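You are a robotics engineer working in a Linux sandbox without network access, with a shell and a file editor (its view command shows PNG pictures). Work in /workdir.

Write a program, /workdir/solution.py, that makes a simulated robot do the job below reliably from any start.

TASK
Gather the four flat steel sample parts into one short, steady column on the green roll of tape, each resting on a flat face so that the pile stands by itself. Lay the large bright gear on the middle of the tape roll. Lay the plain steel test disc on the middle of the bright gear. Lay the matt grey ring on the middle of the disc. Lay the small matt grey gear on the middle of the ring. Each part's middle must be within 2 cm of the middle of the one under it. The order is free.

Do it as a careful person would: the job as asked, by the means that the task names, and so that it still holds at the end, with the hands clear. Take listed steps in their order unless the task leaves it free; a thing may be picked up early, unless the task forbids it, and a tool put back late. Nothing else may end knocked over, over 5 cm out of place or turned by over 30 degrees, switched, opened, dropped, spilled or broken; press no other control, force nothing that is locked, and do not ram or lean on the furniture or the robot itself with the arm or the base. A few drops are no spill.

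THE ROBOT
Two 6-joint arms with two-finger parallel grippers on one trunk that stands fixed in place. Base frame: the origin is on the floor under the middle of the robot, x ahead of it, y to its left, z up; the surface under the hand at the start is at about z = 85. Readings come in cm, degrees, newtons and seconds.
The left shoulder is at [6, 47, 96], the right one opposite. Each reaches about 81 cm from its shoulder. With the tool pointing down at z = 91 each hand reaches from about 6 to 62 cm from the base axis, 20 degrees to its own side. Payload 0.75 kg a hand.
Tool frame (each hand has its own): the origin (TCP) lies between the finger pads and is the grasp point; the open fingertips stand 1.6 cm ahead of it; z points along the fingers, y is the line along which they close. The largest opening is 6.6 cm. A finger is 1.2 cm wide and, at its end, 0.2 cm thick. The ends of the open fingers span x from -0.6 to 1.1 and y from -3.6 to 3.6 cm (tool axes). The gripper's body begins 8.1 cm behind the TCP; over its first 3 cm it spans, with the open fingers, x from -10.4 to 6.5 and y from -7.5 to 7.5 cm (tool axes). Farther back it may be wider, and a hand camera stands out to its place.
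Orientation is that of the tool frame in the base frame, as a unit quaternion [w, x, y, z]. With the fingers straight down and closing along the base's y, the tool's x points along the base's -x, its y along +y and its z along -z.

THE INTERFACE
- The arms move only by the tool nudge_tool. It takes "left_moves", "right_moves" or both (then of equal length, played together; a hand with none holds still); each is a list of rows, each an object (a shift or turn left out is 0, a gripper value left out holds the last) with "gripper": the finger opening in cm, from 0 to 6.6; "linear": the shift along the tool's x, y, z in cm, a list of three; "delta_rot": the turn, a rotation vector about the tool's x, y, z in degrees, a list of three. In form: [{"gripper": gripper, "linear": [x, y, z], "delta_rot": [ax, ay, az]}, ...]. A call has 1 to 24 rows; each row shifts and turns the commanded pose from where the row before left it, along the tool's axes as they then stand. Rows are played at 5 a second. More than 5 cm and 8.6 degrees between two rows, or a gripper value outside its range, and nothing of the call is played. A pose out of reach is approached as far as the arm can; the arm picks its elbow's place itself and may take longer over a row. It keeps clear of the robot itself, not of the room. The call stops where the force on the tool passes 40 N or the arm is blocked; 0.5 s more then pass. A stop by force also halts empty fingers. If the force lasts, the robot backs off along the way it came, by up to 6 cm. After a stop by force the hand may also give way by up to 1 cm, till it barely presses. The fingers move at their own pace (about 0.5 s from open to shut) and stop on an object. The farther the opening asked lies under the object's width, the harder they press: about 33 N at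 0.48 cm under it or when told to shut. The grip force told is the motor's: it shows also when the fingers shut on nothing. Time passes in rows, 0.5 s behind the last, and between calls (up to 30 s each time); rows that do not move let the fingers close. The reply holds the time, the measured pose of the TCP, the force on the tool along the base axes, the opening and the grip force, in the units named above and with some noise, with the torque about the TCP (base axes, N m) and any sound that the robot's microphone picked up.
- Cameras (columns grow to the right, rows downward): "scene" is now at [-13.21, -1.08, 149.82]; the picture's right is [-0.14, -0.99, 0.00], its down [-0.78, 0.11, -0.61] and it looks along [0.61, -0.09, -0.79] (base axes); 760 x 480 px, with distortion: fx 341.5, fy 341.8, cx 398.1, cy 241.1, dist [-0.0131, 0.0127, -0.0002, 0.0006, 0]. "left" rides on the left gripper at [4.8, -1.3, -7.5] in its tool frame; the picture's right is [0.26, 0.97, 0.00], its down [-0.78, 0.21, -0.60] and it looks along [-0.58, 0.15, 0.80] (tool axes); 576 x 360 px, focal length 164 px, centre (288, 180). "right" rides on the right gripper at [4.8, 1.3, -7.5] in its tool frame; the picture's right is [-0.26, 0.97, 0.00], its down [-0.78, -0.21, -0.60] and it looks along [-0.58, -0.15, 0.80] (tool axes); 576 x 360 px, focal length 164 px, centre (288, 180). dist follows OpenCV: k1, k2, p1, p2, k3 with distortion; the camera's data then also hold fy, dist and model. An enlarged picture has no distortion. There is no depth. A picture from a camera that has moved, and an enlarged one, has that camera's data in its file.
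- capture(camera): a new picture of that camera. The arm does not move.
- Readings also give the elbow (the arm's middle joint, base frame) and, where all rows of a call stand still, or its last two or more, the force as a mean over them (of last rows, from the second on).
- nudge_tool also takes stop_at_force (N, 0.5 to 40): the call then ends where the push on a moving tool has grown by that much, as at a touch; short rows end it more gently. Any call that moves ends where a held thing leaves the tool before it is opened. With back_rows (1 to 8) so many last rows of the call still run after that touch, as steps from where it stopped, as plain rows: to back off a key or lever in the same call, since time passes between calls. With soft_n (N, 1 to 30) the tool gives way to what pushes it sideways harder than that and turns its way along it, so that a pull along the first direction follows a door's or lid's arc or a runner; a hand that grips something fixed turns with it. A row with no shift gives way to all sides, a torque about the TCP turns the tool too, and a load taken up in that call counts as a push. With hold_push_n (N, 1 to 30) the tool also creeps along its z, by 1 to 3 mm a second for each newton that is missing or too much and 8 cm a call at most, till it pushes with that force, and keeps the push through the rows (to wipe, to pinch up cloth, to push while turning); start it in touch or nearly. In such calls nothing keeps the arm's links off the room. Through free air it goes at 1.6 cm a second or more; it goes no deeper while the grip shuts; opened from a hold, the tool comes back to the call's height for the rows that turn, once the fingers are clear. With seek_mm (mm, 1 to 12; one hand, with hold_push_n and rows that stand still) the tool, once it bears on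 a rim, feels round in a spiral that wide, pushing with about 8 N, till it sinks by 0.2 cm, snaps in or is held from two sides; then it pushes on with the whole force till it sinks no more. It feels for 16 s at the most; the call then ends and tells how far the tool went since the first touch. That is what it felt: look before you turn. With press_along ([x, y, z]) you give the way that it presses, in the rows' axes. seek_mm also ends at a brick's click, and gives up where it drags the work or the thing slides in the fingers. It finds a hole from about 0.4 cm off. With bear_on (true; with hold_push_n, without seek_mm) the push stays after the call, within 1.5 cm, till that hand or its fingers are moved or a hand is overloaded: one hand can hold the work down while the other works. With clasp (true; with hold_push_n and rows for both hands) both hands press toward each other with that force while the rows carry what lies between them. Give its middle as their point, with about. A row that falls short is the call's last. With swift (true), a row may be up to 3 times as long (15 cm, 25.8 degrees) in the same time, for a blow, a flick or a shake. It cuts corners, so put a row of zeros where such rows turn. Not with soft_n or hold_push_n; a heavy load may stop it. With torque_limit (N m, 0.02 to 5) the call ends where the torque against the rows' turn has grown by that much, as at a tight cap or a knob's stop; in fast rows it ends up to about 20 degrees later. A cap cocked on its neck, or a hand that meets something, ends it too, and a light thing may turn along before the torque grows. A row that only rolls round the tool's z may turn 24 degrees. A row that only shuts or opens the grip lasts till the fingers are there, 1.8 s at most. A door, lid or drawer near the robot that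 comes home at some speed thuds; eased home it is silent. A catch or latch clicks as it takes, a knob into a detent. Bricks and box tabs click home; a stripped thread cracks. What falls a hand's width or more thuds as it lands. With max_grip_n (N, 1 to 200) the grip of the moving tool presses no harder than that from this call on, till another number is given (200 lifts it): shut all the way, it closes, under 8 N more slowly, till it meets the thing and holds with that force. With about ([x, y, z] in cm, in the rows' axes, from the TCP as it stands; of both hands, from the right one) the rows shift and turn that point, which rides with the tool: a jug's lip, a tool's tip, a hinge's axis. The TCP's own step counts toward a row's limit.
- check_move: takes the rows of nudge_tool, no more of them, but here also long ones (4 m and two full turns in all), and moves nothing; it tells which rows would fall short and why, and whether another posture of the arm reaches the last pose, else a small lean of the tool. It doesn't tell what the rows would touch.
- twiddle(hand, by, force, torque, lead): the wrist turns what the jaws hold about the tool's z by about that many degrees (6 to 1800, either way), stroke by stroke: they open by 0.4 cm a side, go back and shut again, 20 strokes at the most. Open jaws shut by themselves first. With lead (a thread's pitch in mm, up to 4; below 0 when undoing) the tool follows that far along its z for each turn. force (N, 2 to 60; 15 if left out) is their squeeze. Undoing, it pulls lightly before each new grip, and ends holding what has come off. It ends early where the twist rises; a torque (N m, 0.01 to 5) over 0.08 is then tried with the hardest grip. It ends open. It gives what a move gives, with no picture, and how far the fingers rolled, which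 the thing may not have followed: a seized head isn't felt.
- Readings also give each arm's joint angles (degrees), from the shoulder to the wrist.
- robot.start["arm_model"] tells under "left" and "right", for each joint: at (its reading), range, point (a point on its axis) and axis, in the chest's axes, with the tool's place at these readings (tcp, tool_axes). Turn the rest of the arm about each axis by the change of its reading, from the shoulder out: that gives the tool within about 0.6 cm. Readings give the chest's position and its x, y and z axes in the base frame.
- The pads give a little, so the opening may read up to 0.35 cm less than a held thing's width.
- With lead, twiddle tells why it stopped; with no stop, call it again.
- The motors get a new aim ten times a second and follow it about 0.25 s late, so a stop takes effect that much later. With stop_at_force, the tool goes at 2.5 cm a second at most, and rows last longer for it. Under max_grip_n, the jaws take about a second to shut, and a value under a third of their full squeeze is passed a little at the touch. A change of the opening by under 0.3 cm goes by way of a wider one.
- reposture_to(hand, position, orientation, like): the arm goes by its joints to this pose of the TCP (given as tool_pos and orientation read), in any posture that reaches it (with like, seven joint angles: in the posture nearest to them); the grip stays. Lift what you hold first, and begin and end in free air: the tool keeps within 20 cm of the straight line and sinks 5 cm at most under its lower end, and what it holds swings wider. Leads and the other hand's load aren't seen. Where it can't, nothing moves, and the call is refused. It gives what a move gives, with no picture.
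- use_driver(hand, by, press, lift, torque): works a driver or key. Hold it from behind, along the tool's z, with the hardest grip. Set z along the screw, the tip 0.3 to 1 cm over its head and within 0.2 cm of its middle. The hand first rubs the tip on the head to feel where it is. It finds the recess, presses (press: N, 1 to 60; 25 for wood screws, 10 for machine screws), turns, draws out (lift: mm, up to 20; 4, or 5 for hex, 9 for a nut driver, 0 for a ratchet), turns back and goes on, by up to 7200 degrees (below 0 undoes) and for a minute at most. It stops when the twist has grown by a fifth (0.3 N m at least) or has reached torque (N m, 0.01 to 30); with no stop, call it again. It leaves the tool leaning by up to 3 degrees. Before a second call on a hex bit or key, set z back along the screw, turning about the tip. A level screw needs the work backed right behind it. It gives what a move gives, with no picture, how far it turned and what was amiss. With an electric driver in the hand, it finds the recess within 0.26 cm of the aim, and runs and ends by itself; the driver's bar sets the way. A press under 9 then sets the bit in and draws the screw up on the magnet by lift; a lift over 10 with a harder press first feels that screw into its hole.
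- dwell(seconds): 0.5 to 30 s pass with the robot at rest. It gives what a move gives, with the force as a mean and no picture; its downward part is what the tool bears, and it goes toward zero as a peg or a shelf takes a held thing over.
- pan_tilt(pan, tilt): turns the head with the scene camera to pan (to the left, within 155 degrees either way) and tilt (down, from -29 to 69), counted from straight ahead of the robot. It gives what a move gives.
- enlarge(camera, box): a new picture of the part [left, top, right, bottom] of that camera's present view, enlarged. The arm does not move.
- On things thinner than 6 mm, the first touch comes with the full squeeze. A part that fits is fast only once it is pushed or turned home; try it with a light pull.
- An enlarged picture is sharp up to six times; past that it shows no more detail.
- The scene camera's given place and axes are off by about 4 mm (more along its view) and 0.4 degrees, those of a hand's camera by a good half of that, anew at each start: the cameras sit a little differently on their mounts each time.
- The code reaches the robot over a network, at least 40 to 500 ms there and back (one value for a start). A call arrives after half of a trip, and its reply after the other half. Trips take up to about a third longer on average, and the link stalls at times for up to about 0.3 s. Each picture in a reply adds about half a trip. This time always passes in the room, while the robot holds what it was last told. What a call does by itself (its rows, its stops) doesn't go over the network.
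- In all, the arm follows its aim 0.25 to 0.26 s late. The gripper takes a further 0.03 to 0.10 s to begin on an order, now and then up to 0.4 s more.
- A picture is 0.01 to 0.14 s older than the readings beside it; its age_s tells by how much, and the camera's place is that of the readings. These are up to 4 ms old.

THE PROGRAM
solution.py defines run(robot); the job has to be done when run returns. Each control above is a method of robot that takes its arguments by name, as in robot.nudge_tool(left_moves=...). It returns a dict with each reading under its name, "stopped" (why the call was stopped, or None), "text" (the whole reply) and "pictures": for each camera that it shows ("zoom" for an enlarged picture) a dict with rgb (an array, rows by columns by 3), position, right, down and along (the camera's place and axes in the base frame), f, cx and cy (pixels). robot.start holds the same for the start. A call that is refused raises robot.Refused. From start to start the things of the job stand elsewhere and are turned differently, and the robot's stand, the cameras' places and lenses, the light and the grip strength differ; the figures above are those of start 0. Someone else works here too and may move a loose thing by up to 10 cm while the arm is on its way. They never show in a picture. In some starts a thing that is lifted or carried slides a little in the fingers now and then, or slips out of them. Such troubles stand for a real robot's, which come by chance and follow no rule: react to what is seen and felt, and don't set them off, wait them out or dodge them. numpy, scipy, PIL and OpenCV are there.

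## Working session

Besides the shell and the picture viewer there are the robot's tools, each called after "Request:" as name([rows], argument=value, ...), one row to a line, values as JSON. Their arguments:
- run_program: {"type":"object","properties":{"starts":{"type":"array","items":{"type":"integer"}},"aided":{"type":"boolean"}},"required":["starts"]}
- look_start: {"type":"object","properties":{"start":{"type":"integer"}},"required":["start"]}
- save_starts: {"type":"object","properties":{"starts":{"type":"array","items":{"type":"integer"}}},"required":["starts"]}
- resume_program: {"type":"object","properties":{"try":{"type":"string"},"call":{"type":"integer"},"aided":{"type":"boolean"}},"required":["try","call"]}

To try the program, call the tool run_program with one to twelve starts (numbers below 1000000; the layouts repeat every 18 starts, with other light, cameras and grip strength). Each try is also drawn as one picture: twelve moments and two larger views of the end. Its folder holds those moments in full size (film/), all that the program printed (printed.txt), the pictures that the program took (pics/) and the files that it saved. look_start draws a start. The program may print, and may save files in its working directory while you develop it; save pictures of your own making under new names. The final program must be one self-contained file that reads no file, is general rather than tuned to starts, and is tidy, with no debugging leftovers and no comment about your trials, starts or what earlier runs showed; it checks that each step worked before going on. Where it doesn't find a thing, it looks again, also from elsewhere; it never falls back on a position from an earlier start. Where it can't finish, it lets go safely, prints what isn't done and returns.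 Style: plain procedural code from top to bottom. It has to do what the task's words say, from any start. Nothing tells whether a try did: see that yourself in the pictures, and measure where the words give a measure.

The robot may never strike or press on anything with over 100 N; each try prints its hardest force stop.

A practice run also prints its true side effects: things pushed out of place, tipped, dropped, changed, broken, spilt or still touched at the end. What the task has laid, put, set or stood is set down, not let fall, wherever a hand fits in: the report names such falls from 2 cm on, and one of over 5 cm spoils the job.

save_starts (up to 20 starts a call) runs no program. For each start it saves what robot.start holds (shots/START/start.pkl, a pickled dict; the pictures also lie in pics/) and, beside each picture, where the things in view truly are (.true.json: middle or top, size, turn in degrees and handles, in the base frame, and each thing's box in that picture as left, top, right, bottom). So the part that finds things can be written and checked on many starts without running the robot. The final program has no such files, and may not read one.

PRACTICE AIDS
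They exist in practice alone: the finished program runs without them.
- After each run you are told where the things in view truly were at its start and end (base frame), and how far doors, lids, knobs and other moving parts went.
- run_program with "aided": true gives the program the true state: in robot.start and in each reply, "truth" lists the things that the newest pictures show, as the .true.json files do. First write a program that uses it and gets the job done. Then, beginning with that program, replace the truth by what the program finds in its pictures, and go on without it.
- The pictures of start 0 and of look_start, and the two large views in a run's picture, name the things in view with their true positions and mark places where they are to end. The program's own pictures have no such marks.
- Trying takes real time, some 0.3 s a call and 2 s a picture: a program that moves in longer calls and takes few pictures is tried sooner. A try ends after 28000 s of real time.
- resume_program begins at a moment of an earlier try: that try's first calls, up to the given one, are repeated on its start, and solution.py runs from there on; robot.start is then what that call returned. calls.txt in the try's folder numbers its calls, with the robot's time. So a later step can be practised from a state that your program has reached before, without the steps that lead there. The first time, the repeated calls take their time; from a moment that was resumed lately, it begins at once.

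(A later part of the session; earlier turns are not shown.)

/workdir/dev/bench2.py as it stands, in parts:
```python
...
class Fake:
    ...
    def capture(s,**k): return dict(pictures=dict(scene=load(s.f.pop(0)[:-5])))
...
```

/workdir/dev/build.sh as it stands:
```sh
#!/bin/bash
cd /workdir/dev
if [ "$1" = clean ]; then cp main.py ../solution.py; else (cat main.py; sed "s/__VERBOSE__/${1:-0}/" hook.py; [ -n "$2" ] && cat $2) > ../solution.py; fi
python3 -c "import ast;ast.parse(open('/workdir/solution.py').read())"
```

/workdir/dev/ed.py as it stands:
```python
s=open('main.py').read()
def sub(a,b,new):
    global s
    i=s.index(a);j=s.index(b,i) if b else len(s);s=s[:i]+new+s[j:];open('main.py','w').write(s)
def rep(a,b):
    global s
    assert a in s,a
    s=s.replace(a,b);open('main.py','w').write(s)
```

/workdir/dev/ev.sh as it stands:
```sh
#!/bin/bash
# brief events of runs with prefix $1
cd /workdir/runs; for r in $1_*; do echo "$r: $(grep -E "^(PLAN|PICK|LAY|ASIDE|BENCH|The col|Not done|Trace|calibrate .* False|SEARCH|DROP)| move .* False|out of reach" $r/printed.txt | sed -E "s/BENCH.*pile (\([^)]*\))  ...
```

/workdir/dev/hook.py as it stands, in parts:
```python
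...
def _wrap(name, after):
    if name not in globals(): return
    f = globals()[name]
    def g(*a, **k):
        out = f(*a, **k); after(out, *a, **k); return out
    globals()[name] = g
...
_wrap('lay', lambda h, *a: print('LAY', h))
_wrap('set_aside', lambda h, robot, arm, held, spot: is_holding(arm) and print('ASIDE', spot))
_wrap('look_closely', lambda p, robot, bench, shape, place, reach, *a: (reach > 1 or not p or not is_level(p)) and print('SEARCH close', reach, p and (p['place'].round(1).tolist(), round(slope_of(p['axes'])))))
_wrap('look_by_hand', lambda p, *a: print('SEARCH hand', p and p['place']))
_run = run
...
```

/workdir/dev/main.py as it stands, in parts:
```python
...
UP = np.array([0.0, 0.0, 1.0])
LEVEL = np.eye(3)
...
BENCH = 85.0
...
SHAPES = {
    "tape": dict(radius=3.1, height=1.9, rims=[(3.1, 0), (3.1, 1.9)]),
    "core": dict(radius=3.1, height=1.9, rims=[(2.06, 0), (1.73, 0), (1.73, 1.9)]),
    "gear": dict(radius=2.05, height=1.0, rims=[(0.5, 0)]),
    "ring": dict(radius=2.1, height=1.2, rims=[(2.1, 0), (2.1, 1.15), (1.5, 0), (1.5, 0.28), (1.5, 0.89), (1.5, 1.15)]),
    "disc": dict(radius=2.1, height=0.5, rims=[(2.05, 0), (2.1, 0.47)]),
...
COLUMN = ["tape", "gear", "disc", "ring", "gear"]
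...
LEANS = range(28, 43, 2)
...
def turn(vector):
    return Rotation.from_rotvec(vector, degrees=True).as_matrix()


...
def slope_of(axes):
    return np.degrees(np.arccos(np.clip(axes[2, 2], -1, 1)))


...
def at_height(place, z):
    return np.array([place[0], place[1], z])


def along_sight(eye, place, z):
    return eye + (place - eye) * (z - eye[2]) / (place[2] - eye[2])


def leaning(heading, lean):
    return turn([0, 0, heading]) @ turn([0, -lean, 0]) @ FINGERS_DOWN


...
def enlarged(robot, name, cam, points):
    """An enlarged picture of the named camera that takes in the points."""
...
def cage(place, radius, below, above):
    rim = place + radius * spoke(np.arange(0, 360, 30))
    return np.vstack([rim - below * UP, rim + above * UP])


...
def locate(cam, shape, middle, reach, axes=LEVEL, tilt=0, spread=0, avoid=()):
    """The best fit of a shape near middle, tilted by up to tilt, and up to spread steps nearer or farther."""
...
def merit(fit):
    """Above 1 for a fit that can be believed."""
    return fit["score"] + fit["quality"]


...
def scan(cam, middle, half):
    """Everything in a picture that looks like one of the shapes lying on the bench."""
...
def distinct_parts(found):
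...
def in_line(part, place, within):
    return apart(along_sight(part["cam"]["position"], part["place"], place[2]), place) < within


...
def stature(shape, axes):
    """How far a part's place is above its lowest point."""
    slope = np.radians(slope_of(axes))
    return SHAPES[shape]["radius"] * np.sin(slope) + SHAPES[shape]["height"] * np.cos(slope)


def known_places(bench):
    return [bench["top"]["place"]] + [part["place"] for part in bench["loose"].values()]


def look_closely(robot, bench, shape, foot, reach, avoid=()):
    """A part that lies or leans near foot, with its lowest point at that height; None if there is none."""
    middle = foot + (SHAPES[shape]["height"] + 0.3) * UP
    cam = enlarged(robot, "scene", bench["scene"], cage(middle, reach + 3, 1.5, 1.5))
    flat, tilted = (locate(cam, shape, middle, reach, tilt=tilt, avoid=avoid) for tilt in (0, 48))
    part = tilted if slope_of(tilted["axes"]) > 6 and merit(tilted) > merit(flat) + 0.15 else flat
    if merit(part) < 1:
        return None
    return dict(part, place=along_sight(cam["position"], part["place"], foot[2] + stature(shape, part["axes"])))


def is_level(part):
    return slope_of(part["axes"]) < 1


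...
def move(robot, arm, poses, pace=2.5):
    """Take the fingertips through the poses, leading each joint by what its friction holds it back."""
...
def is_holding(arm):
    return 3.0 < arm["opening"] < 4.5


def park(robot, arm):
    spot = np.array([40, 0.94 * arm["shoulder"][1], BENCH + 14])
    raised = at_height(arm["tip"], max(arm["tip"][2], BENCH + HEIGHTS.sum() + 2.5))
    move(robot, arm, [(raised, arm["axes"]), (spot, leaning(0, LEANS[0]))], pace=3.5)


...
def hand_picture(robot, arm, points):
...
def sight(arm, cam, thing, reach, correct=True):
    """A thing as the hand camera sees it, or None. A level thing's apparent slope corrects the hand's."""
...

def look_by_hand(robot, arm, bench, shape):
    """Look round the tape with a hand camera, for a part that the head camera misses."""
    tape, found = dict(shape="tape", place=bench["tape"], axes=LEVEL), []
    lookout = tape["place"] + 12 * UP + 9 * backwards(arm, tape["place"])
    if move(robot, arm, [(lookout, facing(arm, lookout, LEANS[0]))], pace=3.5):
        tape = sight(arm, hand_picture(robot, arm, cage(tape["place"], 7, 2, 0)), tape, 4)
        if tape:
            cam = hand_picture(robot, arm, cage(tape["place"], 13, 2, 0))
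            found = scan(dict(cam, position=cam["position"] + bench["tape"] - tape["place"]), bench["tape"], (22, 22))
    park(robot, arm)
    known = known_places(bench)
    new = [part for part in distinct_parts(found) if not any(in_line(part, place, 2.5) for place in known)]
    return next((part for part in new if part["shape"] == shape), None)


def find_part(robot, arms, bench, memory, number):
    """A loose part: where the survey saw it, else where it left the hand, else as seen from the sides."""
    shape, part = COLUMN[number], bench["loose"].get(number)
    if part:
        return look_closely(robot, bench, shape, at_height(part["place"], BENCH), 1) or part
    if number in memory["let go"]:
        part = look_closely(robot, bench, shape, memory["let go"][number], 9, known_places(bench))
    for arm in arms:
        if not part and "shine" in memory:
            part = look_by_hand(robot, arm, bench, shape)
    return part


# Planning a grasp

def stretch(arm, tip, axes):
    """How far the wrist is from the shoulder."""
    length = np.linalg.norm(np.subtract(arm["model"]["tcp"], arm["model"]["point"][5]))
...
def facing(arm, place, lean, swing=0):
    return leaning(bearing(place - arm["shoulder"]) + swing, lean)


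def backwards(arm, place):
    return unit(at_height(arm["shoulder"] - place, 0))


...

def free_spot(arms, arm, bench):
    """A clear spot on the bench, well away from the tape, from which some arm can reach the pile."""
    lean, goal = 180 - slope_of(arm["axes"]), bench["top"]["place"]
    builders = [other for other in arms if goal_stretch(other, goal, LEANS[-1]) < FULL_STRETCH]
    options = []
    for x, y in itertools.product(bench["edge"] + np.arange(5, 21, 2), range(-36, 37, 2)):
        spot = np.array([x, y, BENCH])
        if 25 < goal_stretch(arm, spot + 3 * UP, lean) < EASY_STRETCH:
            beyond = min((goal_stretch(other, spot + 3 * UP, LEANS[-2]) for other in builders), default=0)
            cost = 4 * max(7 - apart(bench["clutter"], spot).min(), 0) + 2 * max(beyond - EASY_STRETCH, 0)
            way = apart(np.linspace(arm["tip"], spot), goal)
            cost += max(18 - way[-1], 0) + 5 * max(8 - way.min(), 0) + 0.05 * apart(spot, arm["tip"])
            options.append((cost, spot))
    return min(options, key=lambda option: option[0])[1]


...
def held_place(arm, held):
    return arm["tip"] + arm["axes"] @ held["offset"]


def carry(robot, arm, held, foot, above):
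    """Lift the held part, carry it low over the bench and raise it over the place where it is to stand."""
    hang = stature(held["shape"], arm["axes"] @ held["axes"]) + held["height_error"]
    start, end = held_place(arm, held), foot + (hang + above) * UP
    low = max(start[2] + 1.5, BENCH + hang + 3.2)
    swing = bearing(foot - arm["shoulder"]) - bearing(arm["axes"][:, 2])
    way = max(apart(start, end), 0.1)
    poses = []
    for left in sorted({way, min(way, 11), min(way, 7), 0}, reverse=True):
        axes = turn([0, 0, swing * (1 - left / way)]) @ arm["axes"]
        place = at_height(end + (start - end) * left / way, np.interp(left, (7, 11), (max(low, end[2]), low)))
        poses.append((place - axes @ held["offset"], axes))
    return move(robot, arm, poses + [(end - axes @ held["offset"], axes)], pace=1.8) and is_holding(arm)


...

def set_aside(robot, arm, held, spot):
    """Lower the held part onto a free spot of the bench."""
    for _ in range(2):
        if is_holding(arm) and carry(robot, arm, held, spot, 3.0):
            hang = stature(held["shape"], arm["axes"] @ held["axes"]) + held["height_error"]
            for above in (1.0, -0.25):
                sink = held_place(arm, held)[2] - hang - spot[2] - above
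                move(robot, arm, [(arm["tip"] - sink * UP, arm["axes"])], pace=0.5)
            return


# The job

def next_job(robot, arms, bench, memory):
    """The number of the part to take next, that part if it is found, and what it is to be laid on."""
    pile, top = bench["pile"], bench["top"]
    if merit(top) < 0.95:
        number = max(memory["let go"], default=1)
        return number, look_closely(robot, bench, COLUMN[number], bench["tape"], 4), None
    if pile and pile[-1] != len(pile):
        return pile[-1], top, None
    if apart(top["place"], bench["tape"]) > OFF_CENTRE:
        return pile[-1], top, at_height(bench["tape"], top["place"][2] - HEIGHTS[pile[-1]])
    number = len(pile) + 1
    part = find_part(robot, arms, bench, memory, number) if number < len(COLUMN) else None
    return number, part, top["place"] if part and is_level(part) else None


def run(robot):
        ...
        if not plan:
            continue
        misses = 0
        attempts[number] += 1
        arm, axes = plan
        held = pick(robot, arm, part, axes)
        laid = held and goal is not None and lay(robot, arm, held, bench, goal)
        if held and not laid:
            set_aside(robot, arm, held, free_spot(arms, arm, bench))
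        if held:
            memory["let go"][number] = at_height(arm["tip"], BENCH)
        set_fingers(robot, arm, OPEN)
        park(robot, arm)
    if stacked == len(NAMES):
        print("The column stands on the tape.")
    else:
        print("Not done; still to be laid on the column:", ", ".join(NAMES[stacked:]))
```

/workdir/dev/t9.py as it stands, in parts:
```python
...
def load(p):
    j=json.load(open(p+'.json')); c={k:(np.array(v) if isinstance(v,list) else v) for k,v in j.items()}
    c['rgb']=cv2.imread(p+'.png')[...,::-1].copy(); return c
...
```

View /workdir/pics/a.png

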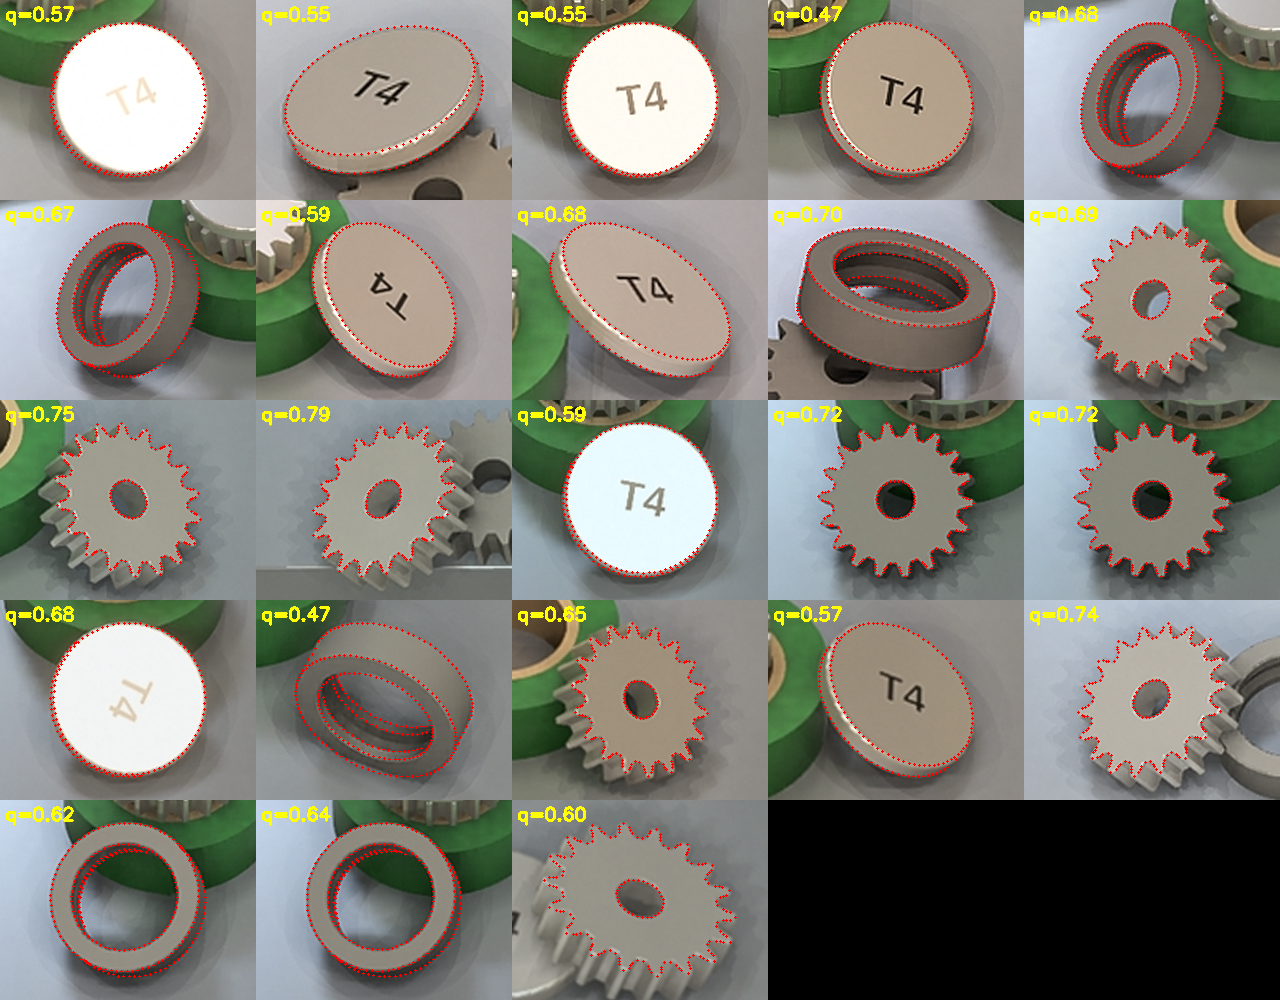

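```bash
cd /workdir/dev; cat > e3.py <<'EOF'
from ed import *
sub('def look_closely(','def is_level', '''def find_resting(cam, shape, foot, reach, tilt, avoid):
    """A part near foot, tilted by up to tilt and with its lowest point at that height; None if there is none."""
    flat, tilted = (locate(cam, shape, foot + stature(shape, turn([most / 3, 0, 0])) * UP, reach, tilt=most, avoid=avoid)
                    for most in (0, tilt))
    part = tilted if slope_of(tilted["axes"]) > 6 and merit(tilted) > merit(flat) + 0.15 else flat
    if merit(part) < 1:
        return None
    return dict(part, place=along_sight(cam["position"], part["place"], foot[2] + stature(shape, part["axes"])))


def look_closely(robot, bench, shape, foot, reach, tilt, avoid=()):
    cam = enlarged(robot, "scene", bench["scene"], cage(foot, reach + 3, 0, 3))
    return find_resting(cam, shape, foot, reach, tilt, avoid)


''')
sub('def look_by_hand(','# Planning a grasp', '''def look_by_hand(robot, arm, bench, shape):
    """Look round the tape and behind it with a hand camera, for a part that the head camera misses."""
    tape, known, part = dict(shape="tape", place=bench["tape"], axes=LEVEL), known_places(bench), None
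    lookout = tape["place"] + 12 * UP + 9 * backwards(arm, tape["place"])
    arrived = move(robot, arm, [(lookout, facing(arm, lookout, LEANS[0]))], pace=3.5)
    seen = arrived and sight(arm, hand_picture(robot, arm, cage(tape["place"], 7, 2, 0)), tape, 4)
    if seen:
        wide, close = (hand_picture(robot, arm, cage(seen["place"], radius, 2, 0)) for radius in (13, 8))
        for cam in (wide, close):
            cam["position"] = cam["position"] + tape["place"] - seen["place"]
        lying = [thing for thing in distinct_parts(scan(wide, tape["place"], (22, 22)))
                 if thing["shape"] == shape and not any(in_line(thing, place, 2.5) for place in known)]
        behind = at_height(tape["place"] + (3, 0, 0), BENCH)
        part = lying[0] if lying else find_resting(close, shape, behind, 4.5, 90, known)
    park(robot, arm)
    return part


def find_part(robot, arms, bench, memory, number):
    """A loose part: where the survey saw it, else where it left the hand, else as seen from the sides."""
    shape, part = COLUMN[number], bench["loose"].get(number)
    if part:
        return look_closely(robot, bench, shape, at_height(part["place"], BENCH), 1, 32) or part
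    if number in memory["let go"]:
        part = look_closely(robot, bench, shape, memory["let go"][number], 9, 90, known_places(bench))
    for arm in arms:
        if not part and "shine" in memory:
            part = look_by_hand(robot, arm, bench, shape)
    return part


''')
rep('look_closely(robot, bench, COLUMN[number], bench["tape"], 4), None','look_closely(robot, bench, COLUMN[number], bench["tape"], 4, 48), None')
rep('''def free_spot(arms, arm, bench):
    """A clear spot on the bench, well away from the tape, from which some arm can reach the pile."""
    lean, goal = 180 - slope_of(arm["axes"]), bench["top"]["place"]
''','''def free_spot(arms, arm, bench, lean):
    """A clear spot on the bench, well away from the tape, from which some arm can reach the pile."""
    goal = bench["top"]["place"]
''')
sub('def set_aside(','# The job', '''def set_aside(robot, arms, arm, held, bench):
    """Lower the held part onto a free spot of the bench; one that is on edge is tipped so that it settles flat."""
    tipping = LEANS[0] if slope_of(arm["axes"] @ held["axes"]) > 70 else 0
    spot = free_spot(arms, arm, bench, 180 - slope_of(arm["axes"]) - tipping)
    for _ in range(2):
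        if is_holding(arm) and carry(robot, arm, held, spot, 3.0):
            axes = arm["axes"] @ turn([0, tipping, 0])
            for above in (1.0, -0.25):
                sink = held_place(arm, held)[2] - hang_of(arm, held) - spot[2] - above
                move(robot, arm, [(arm["tip"] - sink * UP, axes)], pace=0.5)
            return


''')
rep('''def carry(robot''','''def hang_of(arm, held):
    return stature(held["shape"], arm["axes"] @ held["axes"]) + held["height_error"]


def carry(robot''')
rep('''    hang = stature(held["shape"], arm["axes"] @ held["axes"]) + held["height_error"]
    start, end''','''    hang = hang_of(arm, held)
    start, end''')
rep('set_aside(robot, arm, held, free_spot(arms, arm, bench))','set_aside(robot, arms, arm, held, bench)')
rep('''np.sin(slope) + SHAPES[shape]["height"] * np.cos(slope)''','''np.sin(slope) + SHAPES[shape]["height"] * max(np.cos(slope), 0)''')
EOF
python3 e3.py
python3 - <<'EOF'
s=open('/workdir/dev/hook.py').read()
s=s.replace("_wrap('set_aside', lambda h, robot, arm, held, spot: is_holding(arm) and print('ASIDE', spot))","_wrap('set_aside', lambda h, robot, arms, arm, held, bench: is_holding(arm) and print('ASIDE', arm['tip'].round(1).tolist()))")
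s=s.replace("print('SEARCH hand', p and p['place'])","print('SEARCH hand', p and (p['place'].round(1).tolist(), round(slope_of(p['axes'])), round(float(merit(p)), 2)))")
s=s.replace("p and (p['place'].round(1).tolist(), round(slope_of(p['axes'])))))","p and (p['place'].round(1).tolist(), round(slope_of(p['axes'])), round(float(merit(p)), 2))))")
open('/workdir/dev/hook.py','w').write(s)
EOF
python3 -c "
import main as M,numpy as np
a=M.leaning(0,28); print(a[:,2],(a@M.turn([0,28,0]))[:,2])"
./build.sh 0; ls
```

```text
[ 0.46947156  0.         -0.88294759] [ 2.65380654e-17  0.00000000e+00 -1.00000000e+00]
bench1.py
bench2.py
build.sh
cyc.py
drop.py
e1.py
e2.py
e3.py
ed.py
ev.sh
hook.py
kin.py
lg.py
main.py
main_v1.py
main_v2.py
main_v3.py
main_v4.py
mkset.py
odd.py
ov.py
rect.py
slips.py
stats.py
t1.py
t10.py
t11.py
t12.py
t2.py
t20.py
t21.py
t22.py
t3.py
t4.py
t5.py
t6.py
t7.py
t8.py
t9.py
tidy1.py
vis.py
```

Request:
run_program(starts=[1001], aided=true)

```text
start 1001: the program ran to its end; ended at 189 s after 115 calls; force stops 0; side effects: none; picture: runs/017_start1001/film.png
truly, at the start (base frame, cm): bright gear middle [49.1, -8.8, 85.5], turned 121.0 degrees; insulating tape middle [45.0, -1.0, 85.9], turned -90.0 degrees; test disc middle [28.6, 0.9, 85.2], turned 123.0 degrees; matt ring middle [35.1, 4.7, 85.6], turned 2.0 degrees; matt gear middle [44.1, 7.4, 85.5], turned 84.0 degrees; nut middle [55.0, -11.0, 85.4], turned -90.0 degrees; finished parts tray middle [56.3, 16.0, 86.1], turned -90.0 degrees; test disc tray middle [58.5, -36.0, 85.9], turned -90.0 degrees
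truly, at the end (base frame, cm): bright gear middle [45.2, -0.8, 87.4], turned 119.0 degrees; insulating tape middle [45.0, -1.0, 85.9], turned -90.0 degrees; test disc middle [45.3, -0.6, 88.1], turned 107.0 degrees; matt ring middle [45.0, -0.9, 89.0], turned -16.0 degrees; matt gear middle [45.0, -1.0, 90.1], turned 70.0 degrees; raw parts tray middle [56.5, 45.0, 86.1], turned -90.0 degrees; test disc tray middle [58.5, -36.0, 85.9], turned -90.0 degrees; reject tray middle [58.0, -60.0, 86.5], turned -90.0 degrees; nail brush middle [55.0, 67.0, 86.7], turned -10.0 degrees; finished parts tray middle [56.3, 16.0, 86.1], turned -90.0 degrees; rubber stamp middle [58.0, -75.0, 88.9], turned -82.0 degrees; zero count button middle [78.4, -43.5, 92.5], slid to -0.0 (shut 0.0, open 0.4); cell lamp switch middle [78.2, -50.5, 92.7], turned to 90.0 degrees (shut 0.0, open 90.0); nut middle [55.0, -11.0, 85.4], turned -90.0 degrees; stop button middle [78.4, -36.5, 92.5], slid to -0.0 (shut 0.0, open 0.4); reset button middle [78.4, -57.5, 92.5], slid to -0.0 (shut 0.0, open 0.4)
truly, parts that move: pressure knob turns from 0 (shut) to 320 (open) degrees: 240 at the start, 240 to 240 on the way, 240 at the end; zero count button slides from 0 (shut) to 4 (open) mm: -0 at the start, -0 to -0 on the way, -0 at the end; cell lamp switch turns from 0 (shut) to 90 (open) degrees: 90 at the start, 90 to 90 on the way, 90 at the end; stop button slides from 0 (shut) to 4 (open) mm: -0 at the start, -0 to -0 on the way, -0 at the end; start button slides from 0 (shut) to 4 (open) mm: -0 at the start, -0 to -0 on the way, -0 at the end; reset button slides from 0 (shut) to 4 (open) mm: -0 at the start, -0 to -0 on the way, -0 at the end; main switch turns from 0 (shut) to 90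 (open) degrees: 90 at the start, 90 to 90 on the way, 90 at the end; time dial turns from 0 (shut) to 135 (open) degrees: 45 at the start, 45 to 45 on the way, 45 at the end
 w=6.56 g=0.1 F=[-1.0, 0.0, -2.8] []
  #109 move left True to [40.   44.16 99.  ] err [-0.18 -0.04 -0.13] rot [-0.6  0.1 -0. ] elbow 123 w=6.56
BENCH #115 tape [45.19 -1.31 86.9 ] pile (1, 2, 3, 4) m=1.57 top [0.04 0.01 3.7 ] edge 25.5 [] 
      TRUE it[45.0, -1.0, 85.9]/0 bg[45.2, -0.8, 87.4]/0 td[45.3, -0.6, 88.1]/0 mr[45.0, -0.9, 89.0]/0 mg[45.0, -1.0, 90.1]/0
The column stands on the tape.
.                                                                                                                                                                                                                                                                                                                                                                                                                                                                                                                                                                                                                                                                                                                                                                                                                                                                                                                                                                                                                                                                                                                                                                                                                                                                                                                                                                                                                                                                                                                                                                                                                                                                                                                                                                                                                                                                                                   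                                                                                                                                                                                                                                                                                 .
```

```bash
cd /workdir/dev; grep BENCH ../runs/017_start1001/printed.txt | head -1; cat > seed.py <<'EOF'

# ---- development: memory as it was in the resumed try ----
_lab = look_at_bench
def look_at_bench(robot, memory, view):
    if not memory['let go']:
        if robot.start['time'] < 60: memory.update({'let go': {1: np.array([47., -4, 85])}, 'shine': 100})
        else: memory.update({'let go': {1: np.array([45., -6, 85]), 2: np.array([45., -6, 85]), 3: np.array([43., -2, 85])}, 'shine': 100})
    return _lab(robot, memory, view)
EOF
./build.sh 0 seed.py; sed -n 104,110p ../runs/012_start24/calls.txt; sed -n 110,119p ../runs/012_start24/printed.txt | cut -c1-150
```

```text
BENCH #10 tape [45.19 -1.32 86.9 ] pile () m=1.89 top [0. 0. 0.] edge 25.5 [(1, [49.3, -9.2], 0.83, 100), (4, [44.3, 7.1], 0.73, 61), (3, [35.2, 4.4], 0.9), (2, [28.7, 0.6], 0.92)] 
104 163.4 s nudge_tool
105 165.4 s nudge_tool
106 166.9 s nudge_tool
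107 168.3 s nudge_tool
108 172.9 s nudge_tool
109 174.1 s pan_tilt
110 174.3 s capture
DROP on rim ring 4.2
  #104 move right True to [42.12 -2.94 90.87] err [ 0.    0.03 -0.6 ] rot [-0.3  0.1  0.4] elbow 83 w=3.81
  #105 move right True to [42.12 -2.91 89.61] err [ 0.09 -0.04 -0.24] rot [-0.5 -0.1  0. ] elbow 83 w=3.81
  #106 t=166.9 right w=6.61 g=0.0 F=[-1.8, -1.6, -2.5] []
  #107 t=168.3 right w=6.61 g=0.1 F=[-1.4, -1.7, -1.7] []
  #108 move right True to [ 40.   -44.18  99.  ] err [ 0.04  0.06 -0.12] rot [ 0.2 -0.1 -0.2] elbow 128 w=6.61
BENCH #114 tape [44.64 -6.1  86.9 ] pile [1, 2] m=1.18 top [ 0.07 -0.15  1.5 ] edge 25.0 [(4, [34.2, -1.9], 0.65, 69)] 
      TRUE it[45.0, -6.0, 85.9]/0 bg[45.0, -6.3, 87.4]/0 td[45.1, -6.2, 88.1]/0 mr[39.3, -9.3, 86.9]/90 mg[34.6, -1.8, 85.5]/0
  #115 fit ring s=0.30 q=0.18 at [39.69 -9.44 86.5 ] d=[-2.52 -6.5  -0.  ] tilt=[-0. -0.] 
  #115 fit ring s=0.47 q=0.29 at [38.96 -9.37 86.5 ] d=[-3.26 -6.42 -0.  ] tilt=[-35.99   5.01] 
```

Request:
resume_program(try="016_start1001", call=23, aided=true)

```text
start 1001: the program crashed; ended at 44 s after 0 calls; force stops 0; side effects: none; picture: runs/018_start1001/film.png
truly, at the start (base frame, cm): bright gear middle [49.1, -8.8, 85.5], turned 121.0 degrees; insulating tape middle [45.0, -1.0, 85.9], turned -90.0 degrees; test disc middle [28.6, 0.9, 85.2], turned 123.0 degrees; matt ring middle [35.1, 4.7, 85.6], turned 2.0 degrees; matt gear middle [44.1, 7.4, 85.5], turned 84.0 degrees; nut middle [55.0, -11.0, 85.4], turned -90.0 degrees; finished parts tray middle [56.3, 16.0, 86.1], turned -90.0 degrees; test disc tray middle [58.5, -36.0, 85.9], turned -90.0 degrees
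truly, at the end (base frame, cm): bright gear middle [48.3, -2.6, 86.6], turned 85.0 degrees; insulating tape middle [44.6, -0.6, 85.9], turned -90.0 degrees; test disc middle [28.6, 0.9, 85.2], turned 123.0 degrees; matt ring middle [35.1, 4.7, 85.6], turned 2.0 degrees; matt gear middle [44.1, 7.4, 85.5], turned 84.0 degrees; raw parts tray middle [56.5, 45.0, 86.1], turned -90.0 degrees; test disc tray middle [58.5, -36.0, 85.9], turned -90.0 degrees; reject tray middle [58.0, -60.0, 86.5], turned -90.0 degrees; nail brush middle [55.0, 67.0, 86.7], turned -10.0 degrees; finished parts tray middle [56.3, 16.0, 86.1], turned -90.0 degrees; rubber stamp middle [58.0, -75.0, 88.9], turned -82.0 degrees; zero count button middle [78.4, -43.5, 92.5], slid to -0.0 (shut 0.0, open 0.4); nut middle [55.0, -11.0, 85.4], turned -90.0 degrees; cell lamp switch middle [78.2, -50.5, 92.7], turned to 90.0 degrees (shut 0.0, open 90.0); stop button middle [78.4, -36.5, 92.5], slid to -0.0 (shut 0.0, open 0.4); reset button middle [78.4, -57.5, 92.5], slid to -0.0 (shut 0.0, open 0.4)
truly, parts that move: pressure knob turns from 0 (shut) to 320 (open) degrees: 240 at the start, 240 to 240 on the way, 240 at the end; zero count button slides from 0 (shut) to 4 (open) mm: -0 at the start, -0 to -0 on the way, -0 at the end; cell lamp switch turns from 0 (shut) to 90 (open) degrees: 90 at the start, 90 to 90 on the way, 90 at the end; stop button slides from 0 (shut) to 4 (open) mm: -0 at the start, -0 to -0 on the way, -0 at the end; start button slides from 0 (shut) to 4 (open) mm: -0 at the start, -0 to -0 on the way, -0 at the end; main switch turns from 0 (shut) to 90 (open) degrees: 90 at the start, 90 to 90 on the way, 90 at the end; time dial turns from 0 (shut) to 135 (open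) degrees: 45 at the start, 45 to 45 on the way, 45 at the end; reset button slides from 0 (shut) to 4 (open) mm: -0 at the start, -0 to -0 on the way, -0 at the end
                                                                                                                                                                                                                                                                                                                                                                                                                                                                                                                                                                                                                                                                                                                                                                                                                                                                                                                                                                                                                                                                                                                                                                                                                                                                                                                                                                                                                                                                                                                                                                                                                                                                                                                                                                                                                                                                                                                       .
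Traceback (most recent call last):
  File "solution.py", line 950, in run
    _run(_Spy(robot))
    ~~~~^^^^^^^^^^^^^
  File "solution.py", line 851, in run
    arms = [new_arm(robot.start, hand) for hand in ("left", "right")]
            ~~~~~~~^^^^^^^^^^^^^^^^^^^
  File "solution.py", line 495, in new_arm
    cam, model = start["pictures"][hand], start["arm_model"][hand]
                 ~~~~~~~~~~~~~~~~~^^^^^^
KeyError: 'left'
```

```bash
cd /workdir/dev; python3 - <<'EOF'
import pickle,glob
s=pickle.load(open(glob.glob('/workdir/shots/*/start.pkl')[0],'rb'))
t=open('seed.py').read().replace("85])}, 'shine': 100})\n        else","85])}, 'shine': 80})\n        else")
t+='''_new_arm = new_arm
_run2 = run
def run(robot):
    robot.start['pictures'] = {h: robot.capture(camera=h)['pictures'][h] for h in ('left', 'right')}
    robot.start.setdefault('arm_model', %r)
    _run2(robot)
''' % s['arm_model']
open('seed.py','w').write(t)
EOF
./build.sh 0 seed.py
```

```text
(no output)
```

Request:
resume_program(try="016_start1001", call=23, aided=true)

```text
start 1001: the program ran to its end; ended at 573 s after 194 calls; force stops 0; side effects: none; picture: runs/019_start1001/film.png
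truly, at the start (base frame, cm): bright gear middle [49.1, -8.8, 85.5], turned 121.0 degrees; insulating tape middle [45.0, -1.0, 85.9], turned -90.0 degrees; test disc middle [28.6, 0.9, 85.2], turned 123.0 degrees; matt ring middle [35.1, 4.7, 85.6], turned 2.0 degrees; matt gear middle [44.1, 7.4, 85.5], turned 84.0 degrees; nut middle [55.0, -11.0, 85.4], turned -90.0 degrees; finished parts tray middle [56.3, 16.0, 86.1], turned -90.0 degrees; test disc tray middle [58.5, -36.0, 85.9], turned -90.0 degrees
truly, at the end (base frame, cm): bright gear middle [48.3, -2.6, 86.6], turned 85.0 degrees; insulating tape middle [44.6, -0.6, 85.9], turned -90.0 degrees; test disc middle [28.6, 0.9, 85.2], turned 123.0 degrees; matt ring middle [35.1, 4.7, 85.6], turned 2.0 degrees; matt gear middle [44.1, 7.4, 85.5], turned 84.0 degrees; raw parts tray middle [56.5, 45.0, 86.1], turned -90.0 degrees; test disc tray middle [58.5, -36.0, 85.9], turned -90.0 degrees; reject tray middle [58.0, -60.0, 86.5], turned -90.0 degrees; nail brush middle [55.0, 67.0, 86.7], turned -10.0 degrees; finished parts tray middle [56.3, 16.0, 86.1], turned -90.0 degrees; rubber stamp middle [58.0, -75.0, 88.9], turned -82.0 degrees; zero count button middle [78.4, -43.5, 92.5], slid to -0.0 (shut 0.0, open 0.4); nut middle [55.0, -11.0, 85.4], turned -90.0 degrees; cell lamp switch middle [78.2, -50.5, 92.7], turned to 90.0 degrees (shut 0.0, open 90.0); stop button middle [78.4, -36.5, 92.5], slid to -0.0 (shut 0.0, open 0.4); reset button middle [78.4, -57.5, 92.5], slid to -0.0 (shut 0.0, open 0.4)
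truly, parts that move: zero count button slides from 0 (shut) to 4 (open) mm: -0 at the start, -0 to -0 on the way, -0 at the end; cell lamp switch turns from 0 (shut) to 90 (open) degrees: 90 at the start, 90 to 90 on the way, 90 at the end; stop button slides from 0 (shut) to 4 (open) mm: -0 at the start, -0 to -0 on the way, -0 at the end; reset button slides from 0 (shut) to 4 (open) mm: -0 at the start, -0 to -0 on the way, -0 at the end; start button slides from 0 (shut) to 4 (open) mm: -0 at the start, -0 to -0 on the way, -0 at the end; top tool cabinet drawer slides from 0 (shut) to 375 (open) mm: 0 at the start, 0 to 0 on the way, 0 at the end
.6, 86.6]/42 td[28.6, 0.9, 85.2]/0 mr[35.1, 4.7, 85.6]/0 mg[44.1, 7.4, 85.5]/0
  #192 fit gear s=0.14 q=0.22 at [46.65 -3.42 86.  ] d=[-0.35  0.58  0.  ] tilt=[-0. -0.] 
  #192 fit gear s=0.55 q=0.53 at [48.9  -3.05 86.89] d=[1.9  0.95 0.  ] tilt=[ 35.48 -14.66] 
SEARCH close 9 ([48.7, -3.0, 87.1], 42, 1.08)
Not done; still to be laid on the column: bright gear, test disc, matt ring, matt gear
.                                                                                                                                                                                                                                                                                                                                                                                                                                                                                                                                                                                                                                                                                                                                                                                                                                                                                                                                                                                                                                                                                                                                                                                                                                                                                                                                                                                           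                                                                                                                                                                                                                                                                                                                                                                                                                                                                                                                                                                                                                                                                                                                                                                                         .
```

Request:
resume_program(try="012_start24", call=108, aided=true)

```text
start 24: the program ran to its end; ended at 498 s after 182 calls; force stops 0; side effects: tape was pushed out of place; picture: runs/020_start24/film.png
truly, at the start (base frame, cm): bright gear middle [40.6, -31.4, 85.5], turned -102.0 degrees; insulating tape middle [45.0, -6.0, 85.9], turned -90.0 degrees; test disc middle [35.2, -21.6, 85.2], turned -68.0 degrees; matt ring middle [46.1, 1.8, 85.6], turned 63.0 degrees; matt gear middle [34.6, -1.8, 85.5], turned 148.0 degrees; finished parts tray middle [56.3, 11.0, 86.1], turned -90.0 degrees; test disc tray middle [58.5, -41.0, 85.9], turned -90.0 degrees; nut middle [55.0, -16.0, 85.4], turned -90.0 degrees; start button middle [78.4, -34.5, 92.5], slid to -0.0 (shut 0.0, open 0.4); reject tray middle [58.0, -65.0, 86.5], turned -90.0 degrees; stop button middle [78.4, -41.5, 92.5], slid to -0.0 (shut 0.0, open 0.4); zero count button middle [78.4, -48.5, 92.5], slid to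 -0.0 (shut 0.0, open 0.4); raw parts tray middle [56.5, 40.0, 86.1], turned -90.0 degrees
truly, at the end (base frame, cm): 
truly, parts that move: start button slides from 0 (shut) to 4 (open) mm: -0 at the start, -0 to -0 on the way, -0 at the end; stop button slides from 0 (shut) to 4 (open) mm: -0 at the start, -0 to -0 on the way, -0 at the end; zero count button slides from 0 (shut) to 4 (open) mm: -0 at the start, -0 to -0 on the way, -0 at the end; cell lamp switch turns from 0 (shut) to 90 (open) degrees: 90 at the start, 90 to 90 on the way, 90 at the end; main switch turns from 0 (shut) to 90 (open) degrees: 90 at the start, 90 to 90 on the way, 90 at the end; pressure knob turns from 0 (shut) to 320 (open) degrees: 240 at the start, 240 to 240 on the way, 240 at the end; reset button slides from 0 (shut) to 4 (open) mm: -0 at the start, -0 to -0 on the way, -0 at the end; amplitude dial turns from 0 (shut) to 90 (open) degrees: 90 at the start, 90 to 90 on the way, 90 at the end
, -25.8], 0.93)] 
      TRUE it[50.3, -8.8, 85.9]/0 bg[50.3, -9.0, 87.4]/0 td[50.3, -8.8, 88.1]/0 mr[41.3, -25.8, 85.7]/178 mg[34.6, -2.3, 85.5]/0
  #180 fit ring s=0.93 q=0.67 at [ 41.  -25.8  86.2] d=[ 0.01 -0.   -0.  ] tilt=[-0.  0.] 
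  #180 fit ring s=0.90 q=0.61 at [ 40.69 -25.66  86.57] d=[-0.29  0.14 -0.  ] tilt=[0.25 0.34] 
Not done; still to be laid on the column: matt ring, matt gear
.                                                                                                                                                                                                                                                                                                                                                                                                                                                                                                                                                                                                                                                                                                                                                                                                                                                                                                                                                                                                                                                                                                                                                                                                                                                                                                                                                                                                                                                                                                                                                                                                                                                                                                                                                                                                                                                                                                                                                                                                                                                                                                                                                                                    .
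```

```bash
cd /workdir/dev; ./ev.sh 019; ./ev.sh 020; sed -n 5,32p ../runs/019_start1001/printed.txt | cut -c1-170; echo; sed -n 5,32p ../runs/020_start24/printed.txt | cut -c1-170
```

```text
019_start1001:   #3 t=49.6 right w=6.62 g=0.0 F=[11.1 0.5 0.8] ["right hand out of reach approached as far as the a STOP | [] m=1.87 SEARCH close 9 [48.7 -3.0 87.1] 42 1.08 gear left swing 20 lean 42 room 0.34   #12 t=75.8 left w=6.61 g=0.1 F=[1.2 -2.2 4.0] ["left hand out of reach approached as far as the ar STOP PICK None | [] m=1.87 SEARCH close 9 [48.7 -3.0 87.1] 42 1.09 gear left swing 20 lean 42 room 0.33 PICK None | [] m=1.87 SEARCH close 9 [48.7 -3.0 87.1] 42 1.09 gear left swing 20 lean 42 room 0.33 PICK None | [] m=1.87 SEARCH close 9 [48.7 -3.0 87.1] 42 1.08 gear left swing 20 lean 42 room 0.33 PICK None | [] m=1.87 SEARCH close 9 [48.7 -3.0 87.1] 42 1.08 gear left swing 20 lean 42 room 0.34 PICK None | [] m=1.88 SEARCH close 9 [48.7 -3.0 87.1] 42 1.08 gear left swing 20 lean 42 room 0.33 PICK None | [] m=1.87 SEARCH close 9 [48.7 -3.0 87.1] 42 1.08 gear left swing 20 lean 42 room 0.33 PICK None | [] m=1.87 SEARCH close 9 [48.7 -3.0 87.1] 42 1.08 gear left swing 20 lean 42 room 0.33 PICK None | [] m=1.87 SEARCH close 9 [48.7 -3.0 87.1] 42 1.08 gear left swing 20 lean 42 room 0.33 PICK None | [] m=1.88 SEARCH close 9 [48.7 -3.0 87.1] 42 1.09 gear left swing 20 lean 42 room 0.33 PICK None | [] m=1.87 SEARCH close 9 [48.7 -3.0 87.1] 42 1.08 gear left swing 20 lean 42 room 0.34 PICK None | [] m=1.87 SEARCH close 9 [48.7 -3.0 87.1] 42 1.09 gear left swing 20 lean 42 room 0.34 PICK None | [] m=1.87 SEARCH close 9 [48.7 -3.0 87.1] 42 1.08 Not done; still to be laid on the column: bright gear test disc matt ring matt gear 
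020_start24: | [1 2] m=1.18 SEARCH close 9 [39.3 -9.7 87.1] 89 1.1 ring right swing -60 lean 28 room 1.04 PICK None | [1 2] m=1.17 SEARCH close 9 [39.3 -9.7 87.1] 89 1.11 ring right swing -60 lean 28 room 1.04 PICK None | [1 2] m=1.18 SEARCH close 9 [39.3 -9.7 87.1] 89 1.11 ring left swing 30 lean 42 room 0.12   #34 t=237.5 left w=6.63 g=0.2 F=[4.8 -1.8 4.1] ["left hand out of reach approached as far as the a STOP PICK None | [1 2] m=1.17 SEARCH close 9 [39.3 -9.7 87.1] 89 1.11 ring right swing -60 lean 28 room 1.04 PICK None | [1 2] m=1.17 SEARCH close 9 [39.3 -9.7 87.1] 89 1.11 ring right swing -60 lean 28 room 1.04 PICK None | [1 2] m=1.17 SEARCH close 9 [39.3 -9.7 87.1] 89 1.11 ring right swing -60 lean 28 room 1.04 PICK None | [1 2] m=1.17 SEARCH close 9 [39.3 -9.7 87.1] 89 1.11 ring left swing 30 lean 42 room 0.12 pick ASIDE [30.0 8.2 86.6] | [1 2] m=1.18 ring right swing -30 lean 28 room 2.7 PICK None | [1 2] m=1.18 ring right room 3.43 PICK None | [1 2] m=1.18 ring right room 3.43 PICK None | [1 2] m=1.18 ring right swing 30 lean 28 room 2.91   #139 t=428.8 right w=6.59 g=0.0 F=[1.2 2.8 4.0] ["right hand out of reach approached as far as the STOP PICK None | [1 2] m=1.17 ring right swing -30 lean 28 room 2.7 pick LAY False ASIDE [42.0 -24.7 85.7] | [1 2] m=1.21 Not done; still to be laid on the column: matt ring matt gear 
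calibrate right True [ 0.23 -0.06  0.04]
BENCH #10 tape [44.84 -0.93 86.9 ] pile () m=1.87 top [0. 0. 0.] edge 25.5 [(4, [44.3, 7.1], 0.74, 63), (3, [35.2, 4.4], 0.89), (2, [28.7, 0.6], 0.93)] 
      TRUE it[44.6, -0.6, 85.9]/0 bg[48.3, -2.6, 86.6]/42 td[28.6, 0.9, 85.2]/0 mr[35.1, 4.7, 85.6]/0 mg[44.1, 7.4, 85.5]/0
  #11 fit gear s=0.14 q=0.23 at [46.64 -3.42 86.  ] d=[-0.36  0.58  0.  ] tilt=[-0. -0.] 
  #11 fit gear s=0.55 q=0.54 at [48.9  -3.06 86.89] d=[1.9  0.94 0.  ] tilt=[ 35.52 -14.72] 
SEARCH close 9 ([48.7, -3.0, 87.1], 42, 1.08)
PLAN gear ('left', 'swing', 20, 'lean', 42, 'room', 0.34)
  #12 t=75.8 left w=6.61 g=0.1 F=[1.2, -2.2, 4.0] ["left hand out of reach, approached as far as the arm can: row 1 (row 1: the arm can't take that pose from this posture
  #12 move left False to [48.68 -3.04 92.12] err [-7.39 47.37  7.42] rot [ -4.9 -16.   29.7] elbow 146 w=6.61
PICK None
  #13 t=77.2 left w=6.61 g=0.0 F=[1.8, -2.2, 4.1] []
  #14 move left True to [40.   44.16 99.  ] err [ 0.11 -0.09 -0.87] rot [ 0.2  0.5 -0.3] elbow 125 w=6.61
BENCH #20 tape [44.84 -0.93 86.9 ] pile () m=1.87 top [0. 0. 0.] edge 25.5 [(4, [44.3, 7.1], 0.74, 64), (3, [35.2, 4.4], 0.89), (2, [28.7, 0.6], 0.93)] 
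      TRUE it[44.6, -0.6, 85.9]/0 bg[48.3, -2.6, 86.6]/42 td[28.6, 0.9, 85.2]/0 mr[35.1, 4.7, 85.6]/0 mg[44.1, 7.4, 85.5]/0
  #21 fit gear s=0.15 q=0.23 at [46.65 -3.42 86.  ] d=[-0.35  0.58  0.  ] tilt=[-0. -0.] 
  #21 fit gear s=0.55 q=0.54 at [48.9  -3.06 86.89] d=[1.9  0.94 0.  ] tilt=[ 35.52 -14.74] 
SEARCH close 9 ([48.7, -3.0, 87.1], 42, 1.09)
PLAN gear ('left', 'swing', 20, 'lean', 42, 'room', 0.33)
  #22 move left True to [48.68 -3.04 92.12] err [-0.29 -0.18 -0.21] rot [ 0.1 -0.3 -0.3] elbow 64 w=6.61
  #23 fit gear s=0.74 q=0.52 at [49.25 -2.21 86.15] d=[ 0.57  0.84 -0.96] tilt=[ 36.56 -13.15] 
  #24 move left True to [48.93 -2.09 87.71] err [-0.05 -0.06 -0.23] rot [-0.2 -0.3 -0.3] elbow 70 w=6.61
  #25 fit gear s=0.40 q=0.48 at [49.69 -2.61 86.28] d=[ 0.44 -0.4   0.12] tilt=[ 34.8  -11.81] 
PICK None
  #26 t=116.6 left w=6.61 g=0.1 F=[-3.0, 5.6, -0.8] []
  #27 move left True to [40.   44.16 99.  ] err [ 0.04 -0.13 -0.35] rot [ 0.3  0.5 -0.1] elbow 124 w=6.61
BENCH #33 tape [44.84 -0.93 86.9 ] pile () m=1.87 top [0. 0. 0.] edge 25.5 [(4, [44.3, 7.1], 0.74, 63), (3, [35.2, 4.4], 0.89), (2, [28.7, 0.6], 0.93)] 
      TRUE it[44.6, -0.6, 85.9]/0 bg[48.3, -2.6, 86.6]/42 td[28.6, 0.9, 85.2]/0 mr[35.1, 4.7, 85.6]/0 mg[44.1, 7.4, 85.5]/0
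  #34 fit gear s=0.15 q=0.24 at [46.65 -3.41 86.  ] d=[-0.35  0.59  0.  ] tilt=[-0. -0.] 

BENCH #10 tape [44.64 -6.1  86.9 ] pile (1, 2) m=1.18 top [ 0.07 -0.15  1.5 ] edge 25.0 [(4, [34.2, -1.9], 0.65, 70)] 
      TRUE it[45.0, -6.0, 85.9]/0 bg[45.0, -6.3, 87.4]/0 td[45.1, -6.2, 88.1]/0 mr[39.3, -9.3, 86.9]/90 mg[34.6, -1.8, 85.5]/0
  #11 fit ring s=0.30 q=0.21 at [39.83 -9.46 86.2 ] d=[-3.17 -7.46  0.  ] tilt=[0. 0.] 
  #11 fit ring s=0.59 q=0.51 at [39.33 -9.69 87.09] d=[-3.67 -7.69 -0.  ] tilt=[ 51.12 -25.87] 
SEARCH close 9 ([39.3, -9.7, 87.1], 89, 1.1)
PLAN ring ('right', 'swing', -60, 'lean', 28, 'room', 1.04)
  #12 move right True to [39.31 -9.69 92.11] err [ 4.9  -0.15 -0.33] rot [ -1.8 -32.5   1. ] elbow 96 w=6.59
  #13 fit ring s=0.10 q=0.05 at [ 42.44 -10.27  86.36] d=[ 3.13 -0.58 -0.75] tilt=[ 50.63 -24.94] 
PICK None
  #14 t=198.3 right w=6.59 g=0.1 F=[6.5, 11.6, -2.4] []
  #15 move right True to [ 40.   -44.18  99.  ] err [ 0.99 -0.24  0.99] rot [ -0.9 -33.5  -0.1] elbow 148 w=6.59
BENCH #21 tape [44.64 -6.1  86.9 ] pile (1, 2) m=1.17 top [ 0.07 -0.15  1.5 ] edge 25.0 [(4, [34.2, -1.9], 0.65, 70)] 
      TRUE it[45.0, -6.0, 85.9]/0 bg[45.0, -6.3, 87.4]/0 td[45.1, -6.2, 88.1]/0 mr[39.3, -9.3, 86.9]/90 mg[34.6, -1.8, 85.5]/0
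  #22 fit ring s=0.31 q=0.20 at [39.85 -9.45 86.2 ] d=[-3.15 -7.45 -0.  ] tilt=[ 0. -0.] 
  #22 fit ring s=0.59 q=0.52 at [39.33 -9.69 87.09] d=[-3.67 -7.69 -0.  ] tilt=[ 51.1 -25.9] 
SEARCH close 9 ([39.3, -9.7, 87.1], 89, 1.11)
PLAN ring ('right', 'swing', -60, 'lean', 28, 'room', 1.04)
  #23 move right True to [39.31 -9.69 92.12] err [ 4.96 -0.23  0.74] rot [ -1.  -33.1   0.5] elbow 96 w=6.59
  #24 fit ring s=0.02 q=0.02 at [ 42.12 -10.7   87.06] d=[ 2.81 -1.02 -0.05] tilt=[ 53.04 -20.99] 
PICK None
  #25 t=220.7 right w=6.59 g=0.0 F=[2.8, 7.4, 0.1] []
  #26 move right True to [ 40.   -44.18  99.  ] err [ 1.11 -0.41  1.29] rot [ -0.9 -33.8  -0.3] elbow 147 w=6.59
BENCH #32 tape [44.64 -6.1  86.9 ] pile (1, 2) m=1.18 top [ 0.07 -0.15  1.5 ] edge 25.0 [(4, [34.2, -1.9], 0.65, 70)] 
      TRUE it[45.0, -6.0, 85.9]/0 bg[45.0, -6.3, 87.4]/0 td[45.1, -6.2, 88.1]/0 mr[39.3, -9.3, 86.9]/90 mg[34.6, -1.8, 85.5]/0
  #33 fit ring s=0.30 q=0.21 at [39.82 -9.46 86.2 ] d=[-3.18 -7.46  0.  ] tilt=[-0.  0.] 
  #33 fit ring s=0.59 q=0.51 at [39.33 -9.69 87.09] d=[-3.67 -7.69  0.  ] tilt=[ 51.09 -25.91] 
SEARCH close 9 ([39.3, -9.7, 87.1], 89, 1.11)
PLAN ring ('left', 'swing', 30, 'lean', 42, 'room', 0.12)
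```

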